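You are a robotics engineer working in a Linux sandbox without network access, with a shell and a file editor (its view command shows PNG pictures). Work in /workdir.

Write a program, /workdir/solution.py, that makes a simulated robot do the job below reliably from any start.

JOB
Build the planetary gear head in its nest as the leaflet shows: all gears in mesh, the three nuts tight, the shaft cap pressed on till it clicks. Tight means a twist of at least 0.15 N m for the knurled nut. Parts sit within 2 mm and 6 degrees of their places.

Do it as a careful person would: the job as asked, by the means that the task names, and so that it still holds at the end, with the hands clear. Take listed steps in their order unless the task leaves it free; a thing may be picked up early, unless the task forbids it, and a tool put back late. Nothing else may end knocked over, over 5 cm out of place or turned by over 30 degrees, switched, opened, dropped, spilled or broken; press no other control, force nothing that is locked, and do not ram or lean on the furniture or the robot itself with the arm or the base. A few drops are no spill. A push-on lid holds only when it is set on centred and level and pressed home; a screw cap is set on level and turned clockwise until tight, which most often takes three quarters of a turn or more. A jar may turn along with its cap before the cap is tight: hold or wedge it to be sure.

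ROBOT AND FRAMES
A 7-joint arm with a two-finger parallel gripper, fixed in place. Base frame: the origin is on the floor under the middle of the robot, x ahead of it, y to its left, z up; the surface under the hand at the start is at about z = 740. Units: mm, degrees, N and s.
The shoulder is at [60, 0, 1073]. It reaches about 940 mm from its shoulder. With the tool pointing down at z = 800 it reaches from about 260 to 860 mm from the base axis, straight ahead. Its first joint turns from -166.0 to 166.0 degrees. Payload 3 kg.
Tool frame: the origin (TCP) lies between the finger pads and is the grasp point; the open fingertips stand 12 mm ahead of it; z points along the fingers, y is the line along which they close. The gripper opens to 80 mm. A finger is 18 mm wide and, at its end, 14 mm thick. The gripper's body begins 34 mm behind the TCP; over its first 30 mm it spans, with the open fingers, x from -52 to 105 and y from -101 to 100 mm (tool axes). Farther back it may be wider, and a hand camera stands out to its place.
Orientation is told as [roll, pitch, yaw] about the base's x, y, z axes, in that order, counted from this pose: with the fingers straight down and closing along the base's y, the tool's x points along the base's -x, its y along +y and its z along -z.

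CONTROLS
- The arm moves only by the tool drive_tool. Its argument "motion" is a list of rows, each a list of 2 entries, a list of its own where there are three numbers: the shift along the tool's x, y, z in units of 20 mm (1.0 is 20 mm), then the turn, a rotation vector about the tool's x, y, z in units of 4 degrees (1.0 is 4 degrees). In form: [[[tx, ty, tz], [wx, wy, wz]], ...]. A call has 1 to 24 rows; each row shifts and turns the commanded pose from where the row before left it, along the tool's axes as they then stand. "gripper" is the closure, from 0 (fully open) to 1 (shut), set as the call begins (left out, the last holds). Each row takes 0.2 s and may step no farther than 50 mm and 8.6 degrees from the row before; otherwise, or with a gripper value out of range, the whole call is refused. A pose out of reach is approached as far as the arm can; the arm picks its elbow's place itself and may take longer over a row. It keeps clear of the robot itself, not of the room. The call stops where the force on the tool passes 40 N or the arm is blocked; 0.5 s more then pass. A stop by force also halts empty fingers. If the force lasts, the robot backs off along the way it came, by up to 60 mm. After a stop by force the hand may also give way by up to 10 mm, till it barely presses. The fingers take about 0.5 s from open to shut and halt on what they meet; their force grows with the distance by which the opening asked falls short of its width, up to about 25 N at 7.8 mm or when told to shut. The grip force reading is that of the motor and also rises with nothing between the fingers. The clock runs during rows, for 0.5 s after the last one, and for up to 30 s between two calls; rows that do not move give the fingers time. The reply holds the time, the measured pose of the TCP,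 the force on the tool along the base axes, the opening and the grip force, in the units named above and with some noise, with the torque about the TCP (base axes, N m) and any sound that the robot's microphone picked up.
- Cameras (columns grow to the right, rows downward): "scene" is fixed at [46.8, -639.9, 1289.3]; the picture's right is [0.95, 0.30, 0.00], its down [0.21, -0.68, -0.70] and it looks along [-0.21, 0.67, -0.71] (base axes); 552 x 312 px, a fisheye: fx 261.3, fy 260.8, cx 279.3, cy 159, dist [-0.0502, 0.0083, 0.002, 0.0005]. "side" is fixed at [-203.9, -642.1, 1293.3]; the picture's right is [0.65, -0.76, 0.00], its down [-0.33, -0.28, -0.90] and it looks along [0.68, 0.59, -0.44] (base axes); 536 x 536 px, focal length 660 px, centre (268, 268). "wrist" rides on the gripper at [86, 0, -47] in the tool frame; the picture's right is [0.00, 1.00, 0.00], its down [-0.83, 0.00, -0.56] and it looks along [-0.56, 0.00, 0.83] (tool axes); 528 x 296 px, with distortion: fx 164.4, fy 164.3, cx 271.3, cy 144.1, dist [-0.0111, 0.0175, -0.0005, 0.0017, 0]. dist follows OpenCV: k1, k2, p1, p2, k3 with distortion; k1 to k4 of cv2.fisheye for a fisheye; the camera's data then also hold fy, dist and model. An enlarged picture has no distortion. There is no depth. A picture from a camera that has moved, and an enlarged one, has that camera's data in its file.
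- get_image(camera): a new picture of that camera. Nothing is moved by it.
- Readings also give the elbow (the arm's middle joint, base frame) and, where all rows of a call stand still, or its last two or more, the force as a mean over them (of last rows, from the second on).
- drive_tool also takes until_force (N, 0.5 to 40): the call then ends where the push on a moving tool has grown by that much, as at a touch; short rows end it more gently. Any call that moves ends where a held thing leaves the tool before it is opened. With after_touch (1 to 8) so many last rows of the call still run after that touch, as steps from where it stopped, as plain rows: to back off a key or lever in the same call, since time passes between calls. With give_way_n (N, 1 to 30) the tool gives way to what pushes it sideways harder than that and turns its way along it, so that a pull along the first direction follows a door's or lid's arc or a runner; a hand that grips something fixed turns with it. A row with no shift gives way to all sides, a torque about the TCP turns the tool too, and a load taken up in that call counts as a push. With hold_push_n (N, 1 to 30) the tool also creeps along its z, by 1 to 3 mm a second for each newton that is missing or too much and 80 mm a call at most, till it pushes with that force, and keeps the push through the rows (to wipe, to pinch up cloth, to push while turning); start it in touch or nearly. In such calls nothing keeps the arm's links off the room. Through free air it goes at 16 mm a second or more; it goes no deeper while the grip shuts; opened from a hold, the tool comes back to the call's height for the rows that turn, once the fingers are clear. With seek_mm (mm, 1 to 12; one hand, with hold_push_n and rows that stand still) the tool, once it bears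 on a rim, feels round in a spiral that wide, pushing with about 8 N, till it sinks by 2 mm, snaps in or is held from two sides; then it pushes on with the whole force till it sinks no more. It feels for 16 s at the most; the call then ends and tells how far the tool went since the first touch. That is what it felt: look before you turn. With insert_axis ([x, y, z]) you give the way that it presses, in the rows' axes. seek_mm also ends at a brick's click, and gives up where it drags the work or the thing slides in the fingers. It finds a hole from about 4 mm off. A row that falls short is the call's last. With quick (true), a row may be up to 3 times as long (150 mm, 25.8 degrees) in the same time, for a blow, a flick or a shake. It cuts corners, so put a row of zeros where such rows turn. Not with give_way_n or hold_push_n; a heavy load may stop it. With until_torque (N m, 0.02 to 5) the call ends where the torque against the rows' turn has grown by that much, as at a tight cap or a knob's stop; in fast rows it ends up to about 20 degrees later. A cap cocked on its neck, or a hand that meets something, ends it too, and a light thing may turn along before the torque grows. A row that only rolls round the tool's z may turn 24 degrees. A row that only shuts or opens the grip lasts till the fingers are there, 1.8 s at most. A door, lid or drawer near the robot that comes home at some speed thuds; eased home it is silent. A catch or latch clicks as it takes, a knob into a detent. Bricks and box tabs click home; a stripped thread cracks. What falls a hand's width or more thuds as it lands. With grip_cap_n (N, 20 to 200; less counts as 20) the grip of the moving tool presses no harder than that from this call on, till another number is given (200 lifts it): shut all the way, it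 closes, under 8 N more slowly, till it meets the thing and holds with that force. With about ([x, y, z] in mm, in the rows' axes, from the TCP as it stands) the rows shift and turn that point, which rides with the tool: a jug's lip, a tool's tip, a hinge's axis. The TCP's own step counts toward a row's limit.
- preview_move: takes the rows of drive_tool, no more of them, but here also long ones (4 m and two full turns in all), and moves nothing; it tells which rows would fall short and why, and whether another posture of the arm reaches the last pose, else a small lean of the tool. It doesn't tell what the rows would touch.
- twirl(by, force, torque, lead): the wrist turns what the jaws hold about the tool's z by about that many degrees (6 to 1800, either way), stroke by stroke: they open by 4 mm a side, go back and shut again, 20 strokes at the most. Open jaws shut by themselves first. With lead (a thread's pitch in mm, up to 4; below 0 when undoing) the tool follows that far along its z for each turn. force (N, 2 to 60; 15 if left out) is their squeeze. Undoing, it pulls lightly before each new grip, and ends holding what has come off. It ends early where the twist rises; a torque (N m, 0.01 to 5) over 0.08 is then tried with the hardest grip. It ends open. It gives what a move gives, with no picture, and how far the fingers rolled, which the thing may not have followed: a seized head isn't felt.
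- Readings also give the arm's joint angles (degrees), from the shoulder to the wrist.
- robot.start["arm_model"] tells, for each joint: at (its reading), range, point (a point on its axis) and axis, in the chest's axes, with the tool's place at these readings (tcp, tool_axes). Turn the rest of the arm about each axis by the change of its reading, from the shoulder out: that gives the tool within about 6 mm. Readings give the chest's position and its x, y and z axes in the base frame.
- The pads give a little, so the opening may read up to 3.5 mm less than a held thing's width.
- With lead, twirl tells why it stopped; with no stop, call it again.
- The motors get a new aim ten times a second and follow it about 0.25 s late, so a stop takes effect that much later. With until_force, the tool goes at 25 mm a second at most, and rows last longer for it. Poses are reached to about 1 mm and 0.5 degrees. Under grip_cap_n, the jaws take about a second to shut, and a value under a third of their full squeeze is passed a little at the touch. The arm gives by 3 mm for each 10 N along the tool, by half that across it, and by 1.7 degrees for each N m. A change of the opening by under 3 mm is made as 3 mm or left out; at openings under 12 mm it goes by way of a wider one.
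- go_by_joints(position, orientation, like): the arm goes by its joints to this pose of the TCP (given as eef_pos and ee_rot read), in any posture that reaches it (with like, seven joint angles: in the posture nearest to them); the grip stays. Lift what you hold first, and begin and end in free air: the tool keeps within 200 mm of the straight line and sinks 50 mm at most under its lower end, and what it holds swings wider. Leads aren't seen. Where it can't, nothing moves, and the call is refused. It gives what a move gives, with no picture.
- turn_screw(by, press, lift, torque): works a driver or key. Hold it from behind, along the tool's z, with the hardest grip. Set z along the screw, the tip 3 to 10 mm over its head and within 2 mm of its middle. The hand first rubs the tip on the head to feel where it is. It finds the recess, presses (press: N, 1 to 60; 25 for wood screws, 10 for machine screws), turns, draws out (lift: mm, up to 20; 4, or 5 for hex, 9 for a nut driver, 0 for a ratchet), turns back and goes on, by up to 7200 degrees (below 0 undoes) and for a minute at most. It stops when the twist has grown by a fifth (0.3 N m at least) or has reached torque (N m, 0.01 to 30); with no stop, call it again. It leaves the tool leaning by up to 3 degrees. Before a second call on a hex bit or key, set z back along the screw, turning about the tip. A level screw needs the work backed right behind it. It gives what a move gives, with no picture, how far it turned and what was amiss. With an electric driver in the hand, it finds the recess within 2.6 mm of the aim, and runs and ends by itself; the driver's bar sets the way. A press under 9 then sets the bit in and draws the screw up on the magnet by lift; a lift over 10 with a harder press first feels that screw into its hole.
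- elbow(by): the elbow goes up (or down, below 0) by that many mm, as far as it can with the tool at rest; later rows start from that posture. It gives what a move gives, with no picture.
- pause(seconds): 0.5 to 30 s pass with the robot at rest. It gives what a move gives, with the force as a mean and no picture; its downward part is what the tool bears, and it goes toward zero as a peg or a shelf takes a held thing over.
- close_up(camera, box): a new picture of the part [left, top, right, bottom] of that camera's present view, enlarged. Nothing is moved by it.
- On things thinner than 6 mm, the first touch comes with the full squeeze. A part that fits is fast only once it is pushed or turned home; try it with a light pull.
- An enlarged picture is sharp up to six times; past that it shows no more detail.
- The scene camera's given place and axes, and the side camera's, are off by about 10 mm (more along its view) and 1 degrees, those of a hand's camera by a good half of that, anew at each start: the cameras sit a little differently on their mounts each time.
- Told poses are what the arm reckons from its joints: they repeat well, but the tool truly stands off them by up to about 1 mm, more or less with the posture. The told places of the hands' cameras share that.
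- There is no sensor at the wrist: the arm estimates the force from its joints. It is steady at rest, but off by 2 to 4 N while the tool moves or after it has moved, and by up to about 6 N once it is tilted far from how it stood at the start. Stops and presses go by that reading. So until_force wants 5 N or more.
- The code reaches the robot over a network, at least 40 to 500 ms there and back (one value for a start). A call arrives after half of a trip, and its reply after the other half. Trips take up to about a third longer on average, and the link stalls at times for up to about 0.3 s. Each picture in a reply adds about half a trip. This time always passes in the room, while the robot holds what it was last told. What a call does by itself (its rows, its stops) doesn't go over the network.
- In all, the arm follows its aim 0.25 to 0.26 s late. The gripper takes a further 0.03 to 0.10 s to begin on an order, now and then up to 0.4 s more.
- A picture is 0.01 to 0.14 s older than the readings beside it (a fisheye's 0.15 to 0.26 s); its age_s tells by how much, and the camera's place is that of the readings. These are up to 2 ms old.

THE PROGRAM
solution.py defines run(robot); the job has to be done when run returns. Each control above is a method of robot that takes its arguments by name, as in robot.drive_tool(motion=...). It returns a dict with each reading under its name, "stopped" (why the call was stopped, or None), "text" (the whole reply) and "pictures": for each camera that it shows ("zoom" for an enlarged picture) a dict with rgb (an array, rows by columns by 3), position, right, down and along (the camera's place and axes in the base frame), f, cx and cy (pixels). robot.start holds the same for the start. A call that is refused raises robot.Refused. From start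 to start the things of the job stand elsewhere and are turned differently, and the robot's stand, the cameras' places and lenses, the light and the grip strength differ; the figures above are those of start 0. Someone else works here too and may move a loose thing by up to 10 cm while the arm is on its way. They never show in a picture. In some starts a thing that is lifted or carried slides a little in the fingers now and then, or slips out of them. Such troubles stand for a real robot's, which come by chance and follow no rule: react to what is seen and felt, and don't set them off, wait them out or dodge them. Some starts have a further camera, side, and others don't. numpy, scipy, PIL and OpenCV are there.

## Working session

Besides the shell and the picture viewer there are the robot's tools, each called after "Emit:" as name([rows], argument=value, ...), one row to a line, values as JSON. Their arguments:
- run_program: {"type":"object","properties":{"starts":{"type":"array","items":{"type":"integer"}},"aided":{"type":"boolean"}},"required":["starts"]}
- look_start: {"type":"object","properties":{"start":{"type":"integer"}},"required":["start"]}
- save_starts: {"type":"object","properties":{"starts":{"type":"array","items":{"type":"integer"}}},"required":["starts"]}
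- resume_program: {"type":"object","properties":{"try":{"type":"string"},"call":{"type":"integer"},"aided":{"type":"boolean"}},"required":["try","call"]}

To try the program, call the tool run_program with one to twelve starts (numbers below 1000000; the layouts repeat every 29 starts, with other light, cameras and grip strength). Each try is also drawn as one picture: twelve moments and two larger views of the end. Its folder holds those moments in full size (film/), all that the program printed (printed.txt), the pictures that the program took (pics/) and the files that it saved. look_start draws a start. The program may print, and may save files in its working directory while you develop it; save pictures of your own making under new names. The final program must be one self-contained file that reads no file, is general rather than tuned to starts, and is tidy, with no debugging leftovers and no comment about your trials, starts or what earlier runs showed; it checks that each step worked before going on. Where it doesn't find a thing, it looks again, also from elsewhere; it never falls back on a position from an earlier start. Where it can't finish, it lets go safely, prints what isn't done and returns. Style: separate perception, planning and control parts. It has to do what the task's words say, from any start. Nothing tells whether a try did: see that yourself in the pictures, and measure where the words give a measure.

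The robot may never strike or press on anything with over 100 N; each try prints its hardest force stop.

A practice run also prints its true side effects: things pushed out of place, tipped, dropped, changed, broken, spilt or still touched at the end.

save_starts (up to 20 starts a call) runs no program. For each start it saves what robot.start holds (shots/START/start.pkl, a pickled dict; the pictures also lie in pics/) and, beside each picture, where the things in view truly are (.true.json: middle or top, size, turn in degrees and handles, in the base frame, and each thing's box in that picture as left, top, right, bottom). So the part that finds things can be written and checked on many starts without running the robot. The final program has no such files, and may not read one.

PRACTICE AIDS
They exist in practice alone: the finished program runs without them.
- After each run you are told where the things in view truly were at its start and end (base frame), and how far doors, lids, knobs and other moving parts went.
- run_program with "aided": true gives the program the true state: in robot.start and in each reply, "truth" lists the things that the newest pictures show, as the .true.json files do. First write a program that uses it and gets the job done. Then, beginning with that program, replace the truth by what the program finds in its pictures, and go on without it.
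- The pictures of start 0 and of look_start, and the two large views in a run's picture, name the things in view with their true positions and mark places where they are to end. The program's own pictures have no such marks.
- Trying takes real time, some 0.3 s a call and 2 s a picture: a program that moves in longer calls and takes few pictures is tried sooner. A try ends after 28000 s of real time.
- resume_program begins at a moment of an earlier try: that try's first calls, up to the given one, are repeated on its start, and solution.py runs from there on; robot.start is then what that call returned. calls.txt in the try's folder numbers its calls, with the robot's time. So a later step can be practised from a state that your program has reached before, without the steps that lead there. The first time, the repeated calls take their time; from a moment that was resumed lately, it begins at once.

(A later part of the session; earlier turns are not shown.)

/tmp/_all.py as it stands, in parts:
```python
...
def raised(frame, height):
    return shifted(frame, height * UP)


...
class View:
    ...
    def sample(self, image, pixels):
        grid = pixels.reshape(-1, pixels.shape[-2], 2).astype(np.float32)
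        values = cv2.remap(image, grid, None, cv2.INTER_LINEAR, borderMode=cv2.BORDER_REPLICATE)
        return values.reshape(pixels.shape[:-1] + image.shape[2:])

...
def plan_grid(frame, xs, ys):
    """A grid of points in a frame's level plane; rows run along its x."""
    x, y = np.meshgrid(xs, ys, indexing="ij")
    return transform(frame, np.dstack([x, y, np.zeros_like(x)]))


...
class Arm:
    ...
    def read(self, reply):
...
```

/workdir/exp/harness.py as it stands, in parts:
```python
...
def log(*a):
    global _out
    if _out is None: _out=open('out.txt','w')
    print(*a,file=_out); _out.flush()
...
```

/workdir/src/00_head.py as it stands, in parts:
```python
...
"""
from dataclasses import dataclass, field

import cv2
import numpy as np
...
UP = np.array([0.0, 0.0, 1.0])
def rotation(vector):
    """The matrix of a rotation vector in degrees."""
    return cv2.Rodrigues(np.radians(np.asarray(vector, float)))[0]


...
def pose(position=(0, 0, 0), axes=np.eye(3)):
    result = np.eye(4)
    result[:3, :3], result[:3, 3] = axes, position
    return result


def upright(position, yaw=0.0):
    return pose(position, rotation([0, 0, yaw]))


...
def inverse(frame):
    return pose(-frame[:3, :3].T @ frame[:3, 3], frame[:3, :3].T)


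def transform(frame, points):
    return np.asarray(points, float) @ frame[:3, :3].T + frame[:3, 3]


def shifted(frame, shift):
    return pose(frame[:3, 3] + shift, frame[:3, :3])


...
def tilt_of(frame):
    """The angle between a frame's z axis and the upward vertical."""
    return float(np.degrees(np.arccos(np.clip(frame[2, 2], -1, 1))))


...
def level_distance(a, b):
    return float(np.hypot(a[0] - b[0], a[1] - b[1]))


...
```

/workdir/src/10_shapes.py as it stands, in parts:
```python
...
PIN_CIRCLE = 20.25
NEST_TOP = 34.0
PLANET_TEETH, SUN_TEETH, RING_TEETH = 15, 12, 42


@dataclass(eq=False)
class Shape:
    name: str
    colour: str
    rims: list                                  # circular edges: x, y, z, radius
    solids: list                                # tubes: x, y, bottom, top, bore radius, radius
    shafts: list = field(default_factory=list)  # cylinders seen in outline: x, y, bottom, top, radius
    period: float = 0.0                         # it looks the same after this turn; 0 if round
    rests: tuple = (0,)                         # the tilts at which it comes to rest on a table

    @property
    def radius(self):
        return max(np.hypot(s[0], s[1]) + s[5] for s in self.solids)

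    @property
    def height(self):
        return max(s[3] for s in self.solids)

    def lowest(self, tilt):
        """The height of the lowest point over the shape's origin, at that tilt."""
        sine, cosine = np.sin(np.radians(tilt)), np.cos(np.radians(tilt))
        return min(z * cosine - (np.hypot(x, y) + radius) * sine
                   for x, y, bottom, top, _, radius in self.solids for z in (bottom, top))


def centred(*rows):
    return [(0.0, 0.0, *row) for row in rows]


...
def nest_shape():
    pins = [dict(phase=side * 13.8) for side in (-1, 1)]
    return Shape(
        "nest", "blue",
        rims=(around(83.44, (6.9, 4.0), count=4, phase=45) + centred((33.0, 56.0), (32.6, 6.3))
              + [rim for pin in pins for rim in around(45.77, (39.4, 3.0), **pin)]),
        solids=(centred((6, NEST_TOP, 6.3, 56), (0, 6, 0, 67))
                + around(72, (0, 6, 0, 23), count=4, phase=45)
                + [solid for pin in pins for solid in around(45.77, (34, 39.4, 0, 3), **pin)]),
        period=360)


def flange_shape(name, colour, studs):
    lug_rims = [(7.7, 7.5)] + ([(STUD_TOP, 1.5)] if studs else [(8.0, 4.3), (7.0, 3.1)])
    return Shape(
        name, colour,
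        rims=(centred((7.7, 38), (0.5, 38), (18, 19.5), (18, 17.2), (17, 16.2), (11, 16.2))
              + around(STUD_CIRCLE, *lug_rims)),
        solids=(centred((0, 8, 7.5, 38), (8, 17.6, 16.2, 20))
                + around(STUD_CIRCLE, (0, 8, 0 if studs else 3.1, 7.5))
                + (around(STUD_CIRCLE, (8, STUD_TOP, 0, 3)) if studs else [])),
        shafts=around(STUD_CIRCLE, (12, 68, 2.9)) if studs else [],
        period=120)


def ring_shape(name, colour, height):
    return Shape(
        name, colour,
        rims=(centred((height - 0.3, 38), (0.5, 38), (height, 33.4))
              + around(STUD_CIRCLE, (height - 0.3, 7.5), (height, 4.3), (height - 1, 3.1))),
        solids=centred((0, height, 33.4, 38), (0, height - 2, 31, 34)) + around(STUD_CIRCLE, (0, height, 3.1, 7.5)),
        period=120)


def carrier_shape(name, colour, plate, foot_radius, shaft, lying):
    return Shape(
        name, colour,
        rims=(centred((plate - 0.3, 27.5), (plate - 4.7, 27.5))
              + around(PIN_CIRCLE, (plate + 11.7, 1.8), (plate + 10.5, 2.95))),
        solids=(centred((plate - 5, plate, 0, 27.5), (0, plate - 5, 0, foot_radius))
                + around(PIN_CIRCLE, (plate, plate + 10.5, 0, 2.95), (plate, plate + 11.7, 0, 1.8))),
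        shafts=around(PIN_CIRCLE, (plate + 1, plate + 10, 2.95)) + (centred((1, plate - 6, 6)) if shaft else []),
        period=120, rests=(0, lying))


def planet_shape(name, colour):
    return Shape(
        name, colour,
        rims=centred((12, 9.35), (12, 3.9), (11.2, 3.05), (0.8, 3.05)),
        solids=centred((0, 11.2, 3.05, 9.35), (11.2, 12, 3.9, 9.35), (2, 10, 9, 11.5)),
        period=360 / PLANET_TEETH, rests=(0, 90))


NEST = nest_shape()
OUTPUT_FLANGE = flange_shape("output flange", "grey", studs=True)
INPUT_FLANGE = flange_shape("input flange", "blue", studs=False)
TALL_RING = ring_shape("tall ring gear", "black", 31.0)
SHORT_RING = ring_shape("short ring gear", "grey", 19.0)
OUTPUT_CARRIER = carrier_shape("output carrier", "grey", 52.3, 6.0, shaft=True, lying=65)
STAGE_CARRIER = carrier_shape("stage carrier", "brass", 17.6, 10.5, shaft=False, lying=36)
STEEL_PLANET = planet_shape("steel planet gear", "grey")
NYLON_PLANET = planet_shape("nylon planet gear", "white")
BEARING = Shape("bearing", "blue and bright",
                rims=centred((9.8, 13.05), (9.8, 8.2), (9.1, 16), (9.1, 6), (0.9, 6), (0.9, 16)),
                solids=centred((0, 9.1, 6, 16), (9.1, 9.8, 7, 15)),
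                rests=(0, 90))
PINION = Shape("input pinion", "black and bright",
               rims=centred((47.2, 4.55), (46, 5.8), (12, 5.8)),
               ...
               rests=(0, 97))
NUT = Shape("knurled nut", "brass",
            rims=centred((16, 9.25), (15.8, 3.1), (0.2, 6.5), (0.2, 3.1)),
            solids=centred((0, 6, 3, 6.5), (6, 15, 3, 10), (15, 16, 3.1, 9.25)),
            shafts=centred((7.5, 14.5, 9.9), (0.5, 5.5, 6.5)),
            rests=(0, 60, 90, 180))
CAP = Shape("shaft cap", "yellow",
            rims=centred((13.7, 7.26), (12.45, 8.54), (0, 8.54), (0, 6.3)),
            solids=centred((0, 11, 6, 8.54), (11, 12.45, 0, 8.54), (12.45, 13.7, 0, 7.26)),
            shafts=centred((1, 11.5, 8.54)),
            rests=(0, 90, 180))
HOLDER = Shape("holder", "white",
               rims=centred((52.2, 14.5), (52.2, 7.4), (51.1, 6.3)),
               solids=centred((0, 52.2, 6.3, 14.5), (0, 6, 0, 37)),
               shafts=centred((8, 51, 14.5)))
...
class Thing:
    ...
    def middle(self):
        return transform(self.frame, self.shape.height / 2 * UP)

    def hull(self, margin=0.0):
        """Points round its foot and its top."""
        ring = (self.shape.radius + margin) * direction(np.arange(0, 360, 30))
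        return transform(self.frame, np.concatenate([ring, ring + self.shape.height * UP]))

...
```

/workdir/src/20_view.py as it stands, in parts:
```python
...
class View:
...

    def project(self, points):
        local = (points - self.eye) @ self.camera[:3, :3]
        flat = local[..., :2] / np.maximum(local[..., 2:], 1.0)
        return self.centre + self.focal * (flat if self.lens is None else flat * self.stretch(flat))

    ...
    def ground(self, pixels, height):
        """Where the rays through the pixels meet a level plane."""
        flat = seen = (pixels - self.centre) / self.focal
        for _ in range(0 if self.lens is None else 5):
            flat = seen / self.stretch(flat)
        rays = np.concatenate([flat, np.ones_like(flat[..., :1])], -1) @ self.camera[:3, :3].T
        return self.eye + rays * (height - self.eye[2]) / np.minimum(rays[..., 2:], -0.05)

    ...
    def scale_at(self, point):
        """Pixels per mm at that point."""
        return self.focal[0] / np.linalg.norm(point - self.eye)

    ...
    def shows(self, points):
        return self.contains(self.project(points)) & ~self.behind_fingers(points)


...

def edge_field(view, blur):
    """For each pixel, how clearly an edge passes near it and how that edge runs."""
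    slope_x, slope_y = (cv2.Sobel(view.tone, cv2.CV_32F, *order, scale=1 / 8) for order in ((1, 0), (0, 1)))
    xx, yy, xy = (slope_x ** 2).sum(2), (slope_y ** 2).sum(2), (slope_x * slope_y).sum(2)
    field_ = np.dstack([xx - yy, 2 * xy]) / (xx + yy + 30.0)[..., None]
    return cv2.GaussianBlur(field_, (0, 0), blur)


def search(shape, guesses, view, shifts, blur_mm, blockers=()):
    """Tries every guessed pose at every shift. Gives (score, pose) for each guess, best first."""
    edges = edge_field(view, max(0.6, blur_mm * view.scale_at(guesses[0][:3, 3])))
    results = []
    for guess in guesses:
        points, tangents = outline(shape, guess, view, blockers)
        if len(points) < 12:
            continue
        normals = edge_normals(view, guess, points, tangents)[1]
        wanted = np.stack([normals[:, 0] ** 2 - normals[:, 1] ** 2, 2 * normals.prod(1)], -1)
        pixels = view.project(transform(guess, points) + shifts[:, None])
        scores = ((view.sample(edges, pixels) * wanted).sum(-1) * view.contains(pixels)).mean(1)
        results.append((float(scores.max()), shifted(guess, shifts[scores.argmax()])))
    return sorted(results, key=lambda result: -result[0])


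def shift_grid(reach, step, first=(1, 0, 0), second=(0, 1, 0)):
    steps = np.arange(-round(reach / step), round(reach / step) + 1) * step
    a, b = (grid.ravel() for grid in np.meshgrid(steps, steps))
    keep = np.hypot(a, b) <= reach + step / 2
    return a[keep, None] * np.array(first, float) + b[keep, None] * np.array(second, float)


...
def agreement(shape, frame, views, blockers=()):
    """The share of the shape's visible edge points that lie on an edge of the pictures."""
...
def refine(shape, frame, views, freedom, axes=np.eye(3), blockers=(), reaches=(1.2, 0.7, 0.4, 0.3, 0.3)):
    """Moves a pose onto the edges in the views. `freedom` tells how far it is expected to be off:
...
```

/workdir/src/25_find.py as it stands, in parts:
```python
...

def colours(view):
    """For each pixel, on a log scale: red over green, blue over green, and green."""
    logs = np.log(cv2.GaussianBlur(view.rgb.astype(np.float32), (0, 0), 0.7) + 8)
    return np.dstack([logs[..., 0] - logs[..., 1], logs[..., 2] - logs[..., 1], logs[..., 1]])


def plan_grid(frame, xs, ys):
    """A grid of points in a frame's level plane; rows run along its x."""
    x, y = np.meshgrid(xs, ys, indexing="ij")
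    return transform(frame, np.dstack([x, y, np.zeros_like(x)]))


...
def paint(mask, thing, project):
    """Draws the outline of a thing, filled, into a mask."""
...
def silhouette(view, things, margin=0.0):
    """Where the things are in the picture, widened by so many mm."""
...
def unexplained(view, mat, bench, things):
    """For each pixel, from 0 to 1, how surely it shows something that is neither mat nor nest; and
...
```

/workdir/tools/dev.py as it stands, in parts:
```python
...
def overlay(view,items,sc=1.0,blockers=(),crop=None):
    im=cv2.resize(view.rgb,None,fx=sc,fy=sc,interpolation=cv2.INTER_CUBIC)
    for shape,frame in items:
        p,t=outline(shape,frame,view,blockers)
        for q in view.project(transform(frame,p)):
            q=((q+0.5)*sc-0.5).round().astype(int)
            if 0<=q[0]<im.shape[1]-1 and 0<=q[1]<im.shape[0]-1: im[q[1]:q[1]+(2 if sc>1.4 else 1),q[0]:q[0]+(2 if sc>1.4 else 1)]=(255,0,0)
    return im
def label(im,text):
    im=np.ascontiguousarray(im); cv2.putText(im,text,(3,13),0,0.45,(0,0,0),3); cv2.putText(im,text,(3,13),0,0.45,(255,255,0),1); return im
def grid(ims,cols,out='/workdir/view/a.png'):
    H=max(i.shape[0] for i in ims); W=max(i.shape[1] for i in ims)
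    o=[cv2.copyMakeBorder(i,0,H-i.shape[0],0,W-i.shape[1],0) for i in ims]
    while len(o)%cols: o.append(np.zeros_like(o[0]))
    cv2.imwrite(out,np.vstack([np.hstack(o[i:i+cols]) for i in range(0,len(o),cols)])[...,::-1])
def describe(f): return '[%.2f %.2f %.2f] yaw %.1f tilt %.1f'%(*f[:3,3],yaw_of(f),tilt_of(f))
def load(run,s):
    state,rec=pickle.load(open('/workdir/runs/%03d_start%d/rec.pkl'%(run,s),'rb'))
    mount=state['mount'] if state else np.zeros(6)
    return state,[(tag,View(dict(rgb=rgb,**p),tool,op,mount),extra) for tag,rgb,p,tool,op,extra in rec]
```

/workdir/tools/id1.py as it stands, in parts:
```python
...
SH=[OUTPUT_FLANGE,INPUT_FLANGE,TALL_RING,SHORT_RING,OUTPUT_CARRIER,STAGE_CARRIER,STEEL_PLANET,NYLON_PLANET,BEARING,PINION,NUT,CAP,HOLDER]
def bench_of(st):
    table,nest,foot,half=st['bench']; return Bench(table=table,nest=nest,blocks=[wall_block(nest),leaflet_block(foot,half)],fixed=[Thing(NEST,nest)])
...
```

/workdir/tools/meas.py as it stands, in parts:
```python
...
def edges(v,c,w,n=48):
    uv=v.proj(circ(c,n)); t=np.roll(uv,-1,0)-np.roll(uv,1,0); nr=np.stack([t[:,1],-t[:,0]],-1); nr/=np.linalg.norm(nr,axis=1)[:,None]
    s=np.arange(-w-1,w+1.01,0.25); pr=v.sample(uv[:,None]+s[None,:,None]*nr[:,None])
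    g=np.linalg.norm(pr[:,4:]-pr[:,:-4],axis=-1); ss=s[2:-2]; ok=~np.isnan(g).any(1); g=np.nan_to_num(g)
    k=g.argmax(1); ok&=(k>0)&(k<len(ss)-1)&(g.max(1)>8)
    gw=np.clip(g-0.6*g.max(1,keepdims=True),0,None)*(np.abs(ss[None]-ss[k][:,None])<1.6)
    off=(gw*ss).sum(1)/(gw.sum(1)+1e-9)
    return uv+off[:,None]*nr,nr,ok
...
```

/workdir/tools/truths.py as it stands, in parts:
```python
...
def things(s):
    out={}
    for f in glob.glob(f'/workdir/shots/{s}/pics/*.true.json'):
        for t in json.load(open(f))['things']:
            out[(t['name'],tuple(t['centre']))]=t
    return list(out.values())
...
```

```bash
cd /workdir; python3 - <<'E'
import re
s=open('src/10_shapes.py').read()
s=s.replace("    colour: str\n","    colours: tuple\n")
s=s.replace('"nest", "blue",','"nest", ("blue",),')
s=s.replace("def flange_shape(name, colour, studs)","def flange_shape(name, colours, studs)").replace("def ring_shape(name, colour, height)","def ring_shape(name, colours, height)").replace("def carrier_shape(name, colour, plate","def carrier_shape(name, colours, plate").replace("def planet_shape(name, colour)","def planet_shape(name, colours)").replace("        name, colour,\n","        name, colours,\n")
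s=s.replace('flange_shape("output flange", "grey"','flange_shape("output flange", PALE').replace('flange_shape("input flange", "blue"','flange_shape("input flange", ("blue",)')
s=s.replace('"tall ring gear", "black"','"tall ring gear", ("black",)').replace('"short ring gear", "grey"','"short ring gear", PALE').replace('"output carrier", "grey"','"output carrier", PALE').replace('"stage carrier", "brass"','"stage carrier", ("brass",)')
s=s.replace('"steel planet gear", "grey"','"steel planet gear", ("shiny",)').replace('"nylon planet gear", "white"','"nylon planet gear", ("matt",)').replace('"bearing", "blue and bright"','"bearing", ("partly blue",)').replace('"input pinion", "black and bright"','"input pinion", ("black", *PALE)').replace('"knurled nut", "brass"','"knurled nut", ("brass",)').replace('"shaft cap", "yellow"','"shaft cap", ("yellow",)').replace('"holder", "white"','"holder", PALE')
s=s.replace("PLANET_TEETH, SUN_TEETH, RING_TEETH = 15, 12, 42\n",'PLANET_TEETH, SUN_TEETH, RING_TEETH = 15, 12, 42\nPALE = ("matt", "shiny")\n')
s=s.replace("centred((16, 9.25), (15.8, 3.1), (0.2, 6.5), (0.2, 3.1))","centred((16, 9.25), (15.8, 3.1), (6.2, 9.6), (0.2, 6.5), (0.2, 3.1))")
open('src/10_shapes.py','w').write(s)
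E
cat > src/27_identify.py <<'E'


def resting_poses(shape, tilt, point):
    """The ways in which the shape rests at that tilt on a level surface, with its middle over the point."""
    yaws = range(0, 360, 15) if 0 < tilt < 180 else range(0, 120, 8) if shape.period == 120 else [0]
    frames = []
    for yaw in yaws:
        axes = rotation([0, 0, yaw]) @ rotation([0, tilt, 0])
        frames.append(pose(point - axes[:, 2] * shape.height / 2 * [1, 1, 0] - shape.lowest(tilt) * UP, axes))
    return frames


def cover_patch(shape, frames, view, evidence, patch):
    """Shifts each pose to where its outline covers the most of the evidence, within the patch.
    Gives (pixels covered, pose) for each, best first."""
    shrink = min(1.0, 12 / (shape.radius + shape.height / 2) / view.scale_at(patch.mean(0)))
    small = cv2.resize(evidence, None, fx=shrink, fy=shrink, interpolation=cv2.INTER_AREA)
    inside = np.zeros(small.shape, np.uint8)
    cv2.fillConvexPoly(inside, cv2.convexHull(np.round(view.project(patch) * shrink).astype(np.int32)), 1)
    results = []
    for frame in frames:
        thing = Thing(shape, frame)
        corner = view.project(thing.middle) * shrink - 24
        stamp = paint(np.zeros((49, 49), np.uint8), thing, lambda points: view.project(points) * shrink - corner)
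        sums = cv2.filter2D(small, -1, stamp.astype(np.float32), borderType=cv2.BORDER_CONSTANT) - 1e4 * (inside == 0)
        pixel = (np.array(np.unravel_index(sums.argmax(), sums.shape)[::-1]) + 0.5) / shrink - 0.5
        results.append((sums.max() / shrink ** 2, shifted(frame, view.ground(pixel, thing.middle[2]) - thing.middle)))
    return sorted(results, key=lambda result: -result[0])


def spins_of(shape, frame):
    """The pose, turned about the shape's own axis to all angles that look different."""
    return [frame @ upright([0, 0, 0], spin) for spin in (range(0, 120, 6) if shape.period == 120 else [0])]


def lies_tilted(frame):
    return 10 < tilt_of(frame) < 170


def fit_resting(shape, guesses, view, reach, blockers=()):
    """The resting pose near one of the guesses that lies best on the view's edges."""
    found = search(shape, guesses, view, shift_grid(reach, min(0.8, reach / 6)), min(0.5, reach / 8), blockers)
    if not found:
        return None
    frame, spin = found[0][1], 3 if shape.period == 120 else 0
    if not lies_tilted(frame):
        return refine(shape, frame, [view], [2, 2, 0, 0, 0, spin], blockers=blockers)
    frame = refine(shape, frame, [view], [2, 2, 0, 0, 0, 8], blockers=blockers, reaches=(2, 1.5, 1, 0.7))
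    return refine(shape, frame, [view], [1, 1, 1, 2, 2, spin], frame[:3, :3], blockers)


def colour_of(thing, view, mat, strange, hidden):
    """The name of a thing's colour. Shiny parts mirror the mat in their flanks; matt ones do not."""
    within = silhouette(view, [thing]) & ~hidden
    around_it = silhouette(view, [thing], 14.0) & ~silhouette(view, [thing], 4.0) & (strange < 0.2) & ~hidden
    if (within & (strange > 0.5)).sum() < 20:
        return None
    tints = view.tints - (np.median(view.tints[around_it], 0) if around_it.any() else mat)
    reds, blues, greens = tints[within & (strange > 0.5)].T
    if np.mean(blues - reds > 0.1) > 0.15:
        return "blue" if np.mean(blues - reds > 0.1) > 0.75 else "partly blue"
    if np.median(blues) < -0.22:
        return "yellow" if np.median(reds + blues) < -0.17 else "brass"
    if np.median(greens) < -0.3:
        return "black"
    low, high = np.percentile(tints[within][:, 0], [15, 75])
    return "matt" if low > 0.73 * high else "shiny"


def hue_mask(shape, view, mat):
    """The pixels whose hue the shape can have."""
    red, blue, _ = np.moveaxis(view.tints - mat, 2, 0)
    golden, bluish = blue < -0.2, blue - red > 0.1
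    return {"brass": golden, "yellow": golden, "blue": bluish, "partly blue": ~golden}.get(
        shape.colours[0], ~golden & ~bluish)


def likeness(thing, view, own, hidden):
    """How well a thing's edges and outline match the picture, from 0 to 1; `own` holds the pixels that may be its."""
    within = silhouette(view, [thing]) & ~hidden
    labels, _ = ndimage.label(own & silhouette(view, [thing], 12.0))
    blob = own & np.isin(labels, np.unique(labels[within & own]))
    seen = min(1.0, view.shows(thing.hull()).mean() + 0.25)
    return agreement(thing.shape, thing.frame, [view]) * (within & blob).sum() / max((within | blob).sum(), 1) * seen


def onto_support(thing, view, bench):
    """A thing that was taken to rest on the table is slid along the line of sight onto the nest, if it is there."""
    for height, radius in ((NEST_TOP, 56.0), (6.0, None)):
        eye = view.eye - thing.middle
        moved = Thing(thing.shape, shifted(thing.frame, eye * height / eye[2]))
        x, y, _ = transform(inverse(bench.nest), moved.middle)
        if np.hypot(x, y) < radius if radius else max(abs(x), abs(y)) < NEST_PLATE:
            return Thing(thing.shape, fit_resting(thing.shape, [moved.frame], view, 2.0))
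    return thing


def identify(view, mat, bench, patch, shapes):
    """The thing of one of these shapes that the patch shows, or None."""
    strange, hidden = unexplained(view, mat, bench, bench.fixed + bench.loose)
    options = []
    for shape in shapes:
        own = (strange > 0.5) & hue_mask(shape, view, mat) & ~hidden
        evidence = np.where(own, 1.0, -0.5 * ~hidden).astype(np.float32)
        for tilt in shape.rests:
            covers = cover_patch(shape, resting_poses(shape, tilt, patch.mean(0)), view, evidence, patch)
            options.append((covers[0][0], shape, [frame for _, frame in covers[:3]], own))
    most = max(option[0] for option in options)
    best, best_score = None, 0.2
    for covered_pixels, shape, frames, own in options:
        if covered_pixels > max(0.4 * most, 30):
            frame = fit_resting(shape, [spun for frame in frames for spun in spins_of(shape, frame)], view, 6.0)
            if frame is not None:
                thing = Thing(shape, frame)
                score = likeness(thing, view, own, hidden) * (1.0 if tilt_of(frame) < 10 else 0.8)
                if DEBUG is not None: DEBUG.append((score, thing, colour_of(thing, view, mat, strange, hidden)))
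                if score > best_score and colour_of(thing, view, mat, strange, hidden) in shape.colours:
                    best, best_score = thing, score
    return best and onto_support(best, view, bench)
DEBUG=None
E
python3 - <<'E'
s=open('/workdir/src/20_view.py').read()
s=s.replace("""    def project(self, points):""",'''    @cached_property
    def tints(self):
        """For each pixel, on a log scale: red over green, blue over green, and green."""
        logs = np.log(cv2.GaussianBlur(self.rgb.astype(np.float32), (0, 0), 0.7) + 8)
        return np.dstack([logs[..., 0] - logs[..., 1], logs[..., 2] - logs[..., 1], logs[..., 1]])

    @cached_property
    def slopes(self):
        """For each pixel, how clearly an edge passes through it and how that edge runs."""
        along_x, along_y = (cv2.Sobel(self.tone, cv2.CV_32F, *order, scale=1 / 8) for order in ((1, 0), (0, 1)))
        xx, yy, xy = (along_x ** 2).sum(2), (along_y ** 2).sum(2), (along_x * along_y).sum(2)
        return np.dstack([xx - yy, 2 * xy]) / (xx + yy + 30.0)[..., None]

    def project(self, points):''')
a=s.index("def edge_field"); b=s.index("def search")
s=s[:a]+s[b:]
s=s.replace("edges = edge_field(view, max(0.6, blur_mm * view.scale_at(guesses[0][:3, 3])))","edges = cv2.GaussianBlur(view.slopes, (0, 0), max(0.6, blur_mm * view.scale_at(guesses[0][:3, 3])))")
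open('/workdir/src/20_view.py','w').write(s)
s=open('/workdir/src/25_find.py').read()
a=s.index("def colours"); b=s.index("def plan_grid"); s=s[:a]+s[b:]
s=s.replace("colours(view)","view.tints")
open('/workdir/src/25_find.py','w').write(s)
s=open('/workdir/src/00_head.py').read()
s=s.replace("from dataclasses import dataclass, field\n","from dataclasses import dataclass, field\nfrom functools import cached_property\n")
open('/workdir/src/00_head.py','w').write(s)
s=open('/workdir/src/10_shapes.py').read()
s=s.replace("NEST_TOP = 34.0","NEST_TOP, NEST_PLATE = 34.0, 68.0")
open('/workdir/src/10_shapes.py','w').write(s)
E
cat > tools/id4.py <<'E'
exec(open('/workdir/tools/id1.py').read().split("if __name__")[0])
import collections
byname={s.name:s for s in SH}; byname['gear head bearing']=BEARING
ims=[]
for s in map(int,sys.argv[1:]):
    st,rec=load(25,s); b=bench_of(st); mat=st['mat']; T=[t for t in things(s) if t['name'] in byname]; t0=time.time(); n=0; print('== start',s)
    for i,(tag,v,e) in enumerate(rec):
        if tag=='station': sv=v
        if tag!='patch': continue
        px=np.round(sv.project(e[0])).astype(int); known=silhouette(sv,b.loose,3.0)
        if known[px[:,1],px[:,0]].mean()>0.7: continue
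        DEBUG=[]; n+=1; th=identify(v,mat,b,e[0],SH); DEBUG.sort(key=lambda d:-d[0])
        txt=' | '.join('%.2f %s/%.0f %s'%(d[0],d[1].shape.name[:9],tilt_of(d[1].frame),d[2]) for d in DEBUG[:3])
        if th is None: print('  -',i,txt); ims.append(label(cv2.resize(v.rgb,None,fx=.5,fy=.5,interpolation=cv2.INTER_AREA),'%d %d'%(s,i))); continue
        b.loose.append(th); d=[level_distance(t['centre'],th.middle) for t in T]; k=int(np.argmin(d))
        ok=d[k]<12 and byname[T[k]['name']] is th.shape and abs(T[k]['tilt']-tilt_of(th.frame))<8
        sc=[d[0] for d in DEBUG if d[1].shape is th.shape][0]; rival=max([d[0] for d in DEBUG if d[2] in d[1].shape.colours and d[0]<sc]+[0])
        if not ok and not (d[k]>25 and th.shape in (NUT,CAP,HOLDER)) or sc<0.3 or rival>0.7*sc:
            print('  ','ok' if ok else '??',i,th.shape.name,describe(th.frame),txt); ims.append(label(cv2.resize(overlay(v,[(th.shape,th.frame)]),None,fx=.5,fy=.5,interpolation=cv2.INTER_AREA),'%d %d %s'%(s,i,th.shape.name)))
    c=collections.Counter(t.shape.name for t in b.loose); print('  found',len(b.loose),'zooms',n,'%.0fs'%(time.time()-t0),[c[s.name] for s in SH])
if ims: grid(ims[:36],5)
E
cd tools; python3 id4.py 2 4 7 8
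```

```text
== start 2
   ok 12 output carrier [514.73 78.08 744.45] yaw -177.9 tilt 64.0 0.23 output ca/64 shiny | 0.14 input pin/97 shiny | 0.13 bearing/89 shiny
  - 17 0.10 steel pla/90 black | 0.10 nylon pla/90 black | 0.09 steel pla/0 black
  - 25 0.20 steel pla/90 shiny | 0.20 nylon pla/90 shiny
  - 31 0.74 shaft cap/0 brass | 0.48 shaft cap/180 brass | 0.20 shaft cap/90 brass
  - 44 
  found 20 zooms 24 24s [1, 1, 1, 1, 1, 1, 3, 3, 2, 1, 3, 1, 1]
== start 4
  - 18 0.05 input pin/97 brass | 0.05 bearing/0 brass | 0.04 output ca/0 brass
   ?? 20 input pinion [337.81 425.19 757.68] yaw 44.2 tilt 97.0 0.23 input pin/97 matt | 0.17 steel pla/0 black | 0.17 nylon pla/0 black
   ?? 30 steel planet gear [701.31 150.75 751.48] yaw -134.6 tilt 90.0 0.29 steel pla/90 shiny | 0.29 nylon pla/90 shiny | 0.15 bearing/90 shiny
  - 57 
  - 58 
  - 67 0.08 input pin/97 shiny
  - 68 0.15 steel pla/0 shiny | 0.15 nylon pla/0 shiny | 0.09 steel pla/90 black
  found 21 zooms 26 25s [1, 1, 1, 1, 1, 1, 4, 3, 2, 2, 2, 1, 1]
== start 7
  - 12 0.11 steel pla/90 shiny | 0.11 nylon pla/90 shiny | 0.10 input pin/97 shiny
  - 18 0.19 steel pla/0 black | 0.19 nylon pla/0 black | 0.15 steel pla/90 black
  - 30 0.06 tall ring/0 black | 0.05 output ca/65 black | 0.03 output ca/0 black
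  - 43 0.09 input pin/97 black | 0.05 output ca/65 black | 0.05 bearing/90 black
  - 44 0.19 steel pla/0 black | 0.19 nylon pla/0 black | 0.18 steel pla/90 black
  - 45 
   ?? 46 input pinion [487.53 -59.99 758.39] yaw 1.2 tilt 97.7 0.22 input pin/97 black | 0.17 steel pla/90 black | 0.17 nylon pla/90 black
  - 47 
  - 48 0.20 steel pla/0 black | 0.20 nylon pla/0 black | 0.10 steel pla/90 black
  found 21 zooms 29 29s [1, 1, 1, 1, 1, 1, 3, 3, 2, 2, 3, 1, 1]
== start 8
   ok 10 short ring gear [579.41 316.17 740.00] yaw -165.9 tilt 0.0 0.27 short rin/0 shiny | 0.09 tall ring/0 shiny
   ok 13 nylon planet gear [493.27 370.98 740.00] yaw -0.0 tilt 0.0 0.38 steel pla/0 matt | 0.38 nylon pla/0 matt | 0.33 steel pla/90 matt
  - 19 0.13 steel pla/0 black | 0.13 nylon pla/0 black | 0.12 bearing/90 black
  - 20 0.15 steel pla/0 black | 0.15 nylon pla/0 black | 0.11 steel pla/90 black
  - 21 0.02 bearing/90 brass | 0.01 input pin/97 brass
  - 22 0.06 output ca/0 black | 0.04 output ca/66 brass
  - 23 0.04 output ca/65 brass | 0.02 input pin/97 brass
  - 24 0.03 output ca/65 brass | 0.02 input pin/97 brass
   ?? 26 input flange [820.76 393.21 740.00] yaw 78.4 tilt 0.0 0.38 input fla/0 blue
  - 32 0.00 output ca/0 shiny | 0.00 output ca/65 shiny | 0.00 short rin/0 shiny
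  - 33 0.02 input pin/97 shiny | 0.01 tall ring/0 shiny | 0.01 short rin/0 shiny
   ?? 38 shaft cap [573.57 153.00 740.00] yaw -0.0 tilt 0.0 0.70 shaft cap/0 yellow | 0.52 shaft cap/180 yellow | 0.21 shaft cap/90 yellow
   ?? 48 short ring gear [584.41 334.82 740.00] yaw -165.8 tilt 0.0 0.41 short rin/0 shiny | 0.17 input pin/97 shiny | 0.16 bearing/89 shiny
  - 52 0.01 steel pla/90 shiny | 0.01 nylon pla/90 shiny | 0.01 steel pla/0 shiny
  - 61 0.15 steel pla/0 black | 0.15 nylon pla/0 black | 0.13 steel pla/90 black
  - 62 0.14 steel pla/0 black | 0.14 nylon pla/0 black | 0.07 input pin/97 black
  - 63 
  - 64 
  - 65 0.05 output ca/65 black | 0.03 input pin/97 brass
  - 67 0.18 output ca/0 matt | 0.16 input pin/97 matt | 0.12 output ca/66 matt
   ?? 68 nylon planet gear [455.21 517.68 753.11] yaw 44.6 tilt 97.3 0.44 bearing/98 matt | 0.33 steel pla/97 matt | 0.33 nylon pla/97 matt
  - 70 0.17 bearing/89 partly blue | 0.12 bearing/0 partly blue
  - 74 0.02 output ca/0 shiny | 0.01 output ca/65 shiny | 0.01 input pin/97 shiny
  found 23 zooms 40 42s [1, 1, 1, 2, 0, 1, 5, 4, 2, 1, 3, 2, 0]
```

View /workdir/view/a.png

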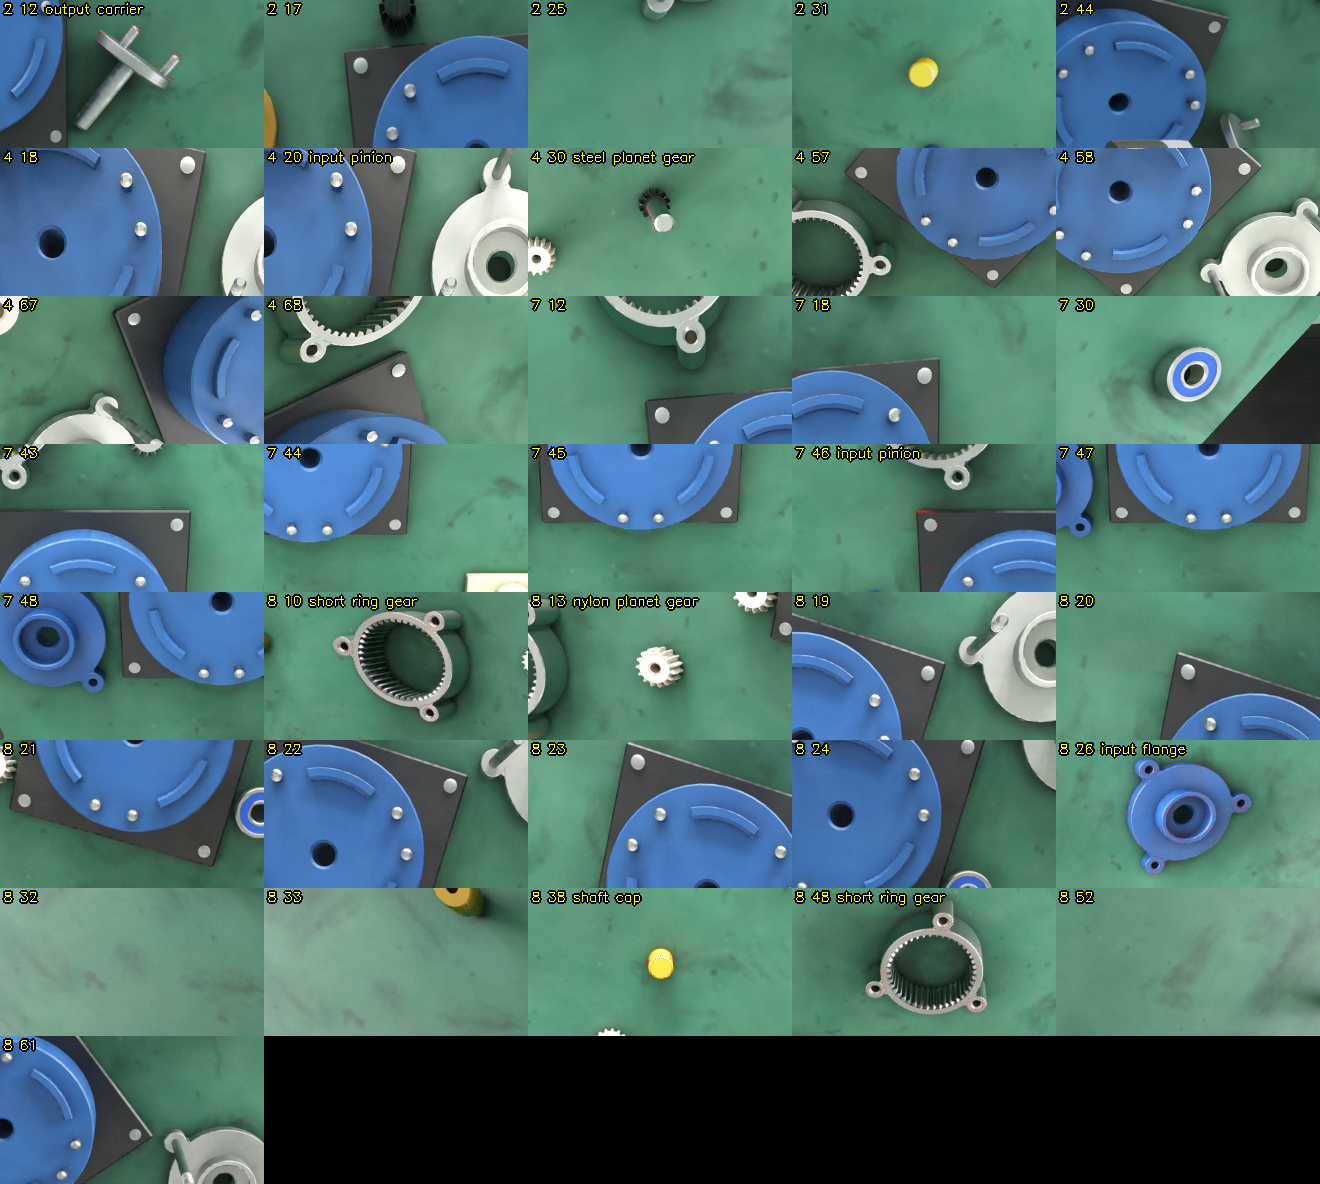

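```bash
cd /workdir; cat > tools/plate.py <<'E'
exec(open('/workdir/tools/dev.py').read())
ims=[]
for s in (7,12):
    st,rec=load(25,s); nest=st['bench'][1]
    for tag,v,e in [r for r in rec if r[0]=='cal'][1:3]:
        xs=np.arange(-80,80,0.25); g=plan_grid(raised(nest,6),xs,xs); im=v.sample(v.rgb,v.project(g)).copy()
        for k in (-65,65): 
            i=int((k+80)*4); im[i,::6]=(255,0,0); im[::6,i]=(255,0,0)
        ims.append(im)
grid(ims[:2],2)
E
python3 tools/plate.py
```

```text
(no output)
```

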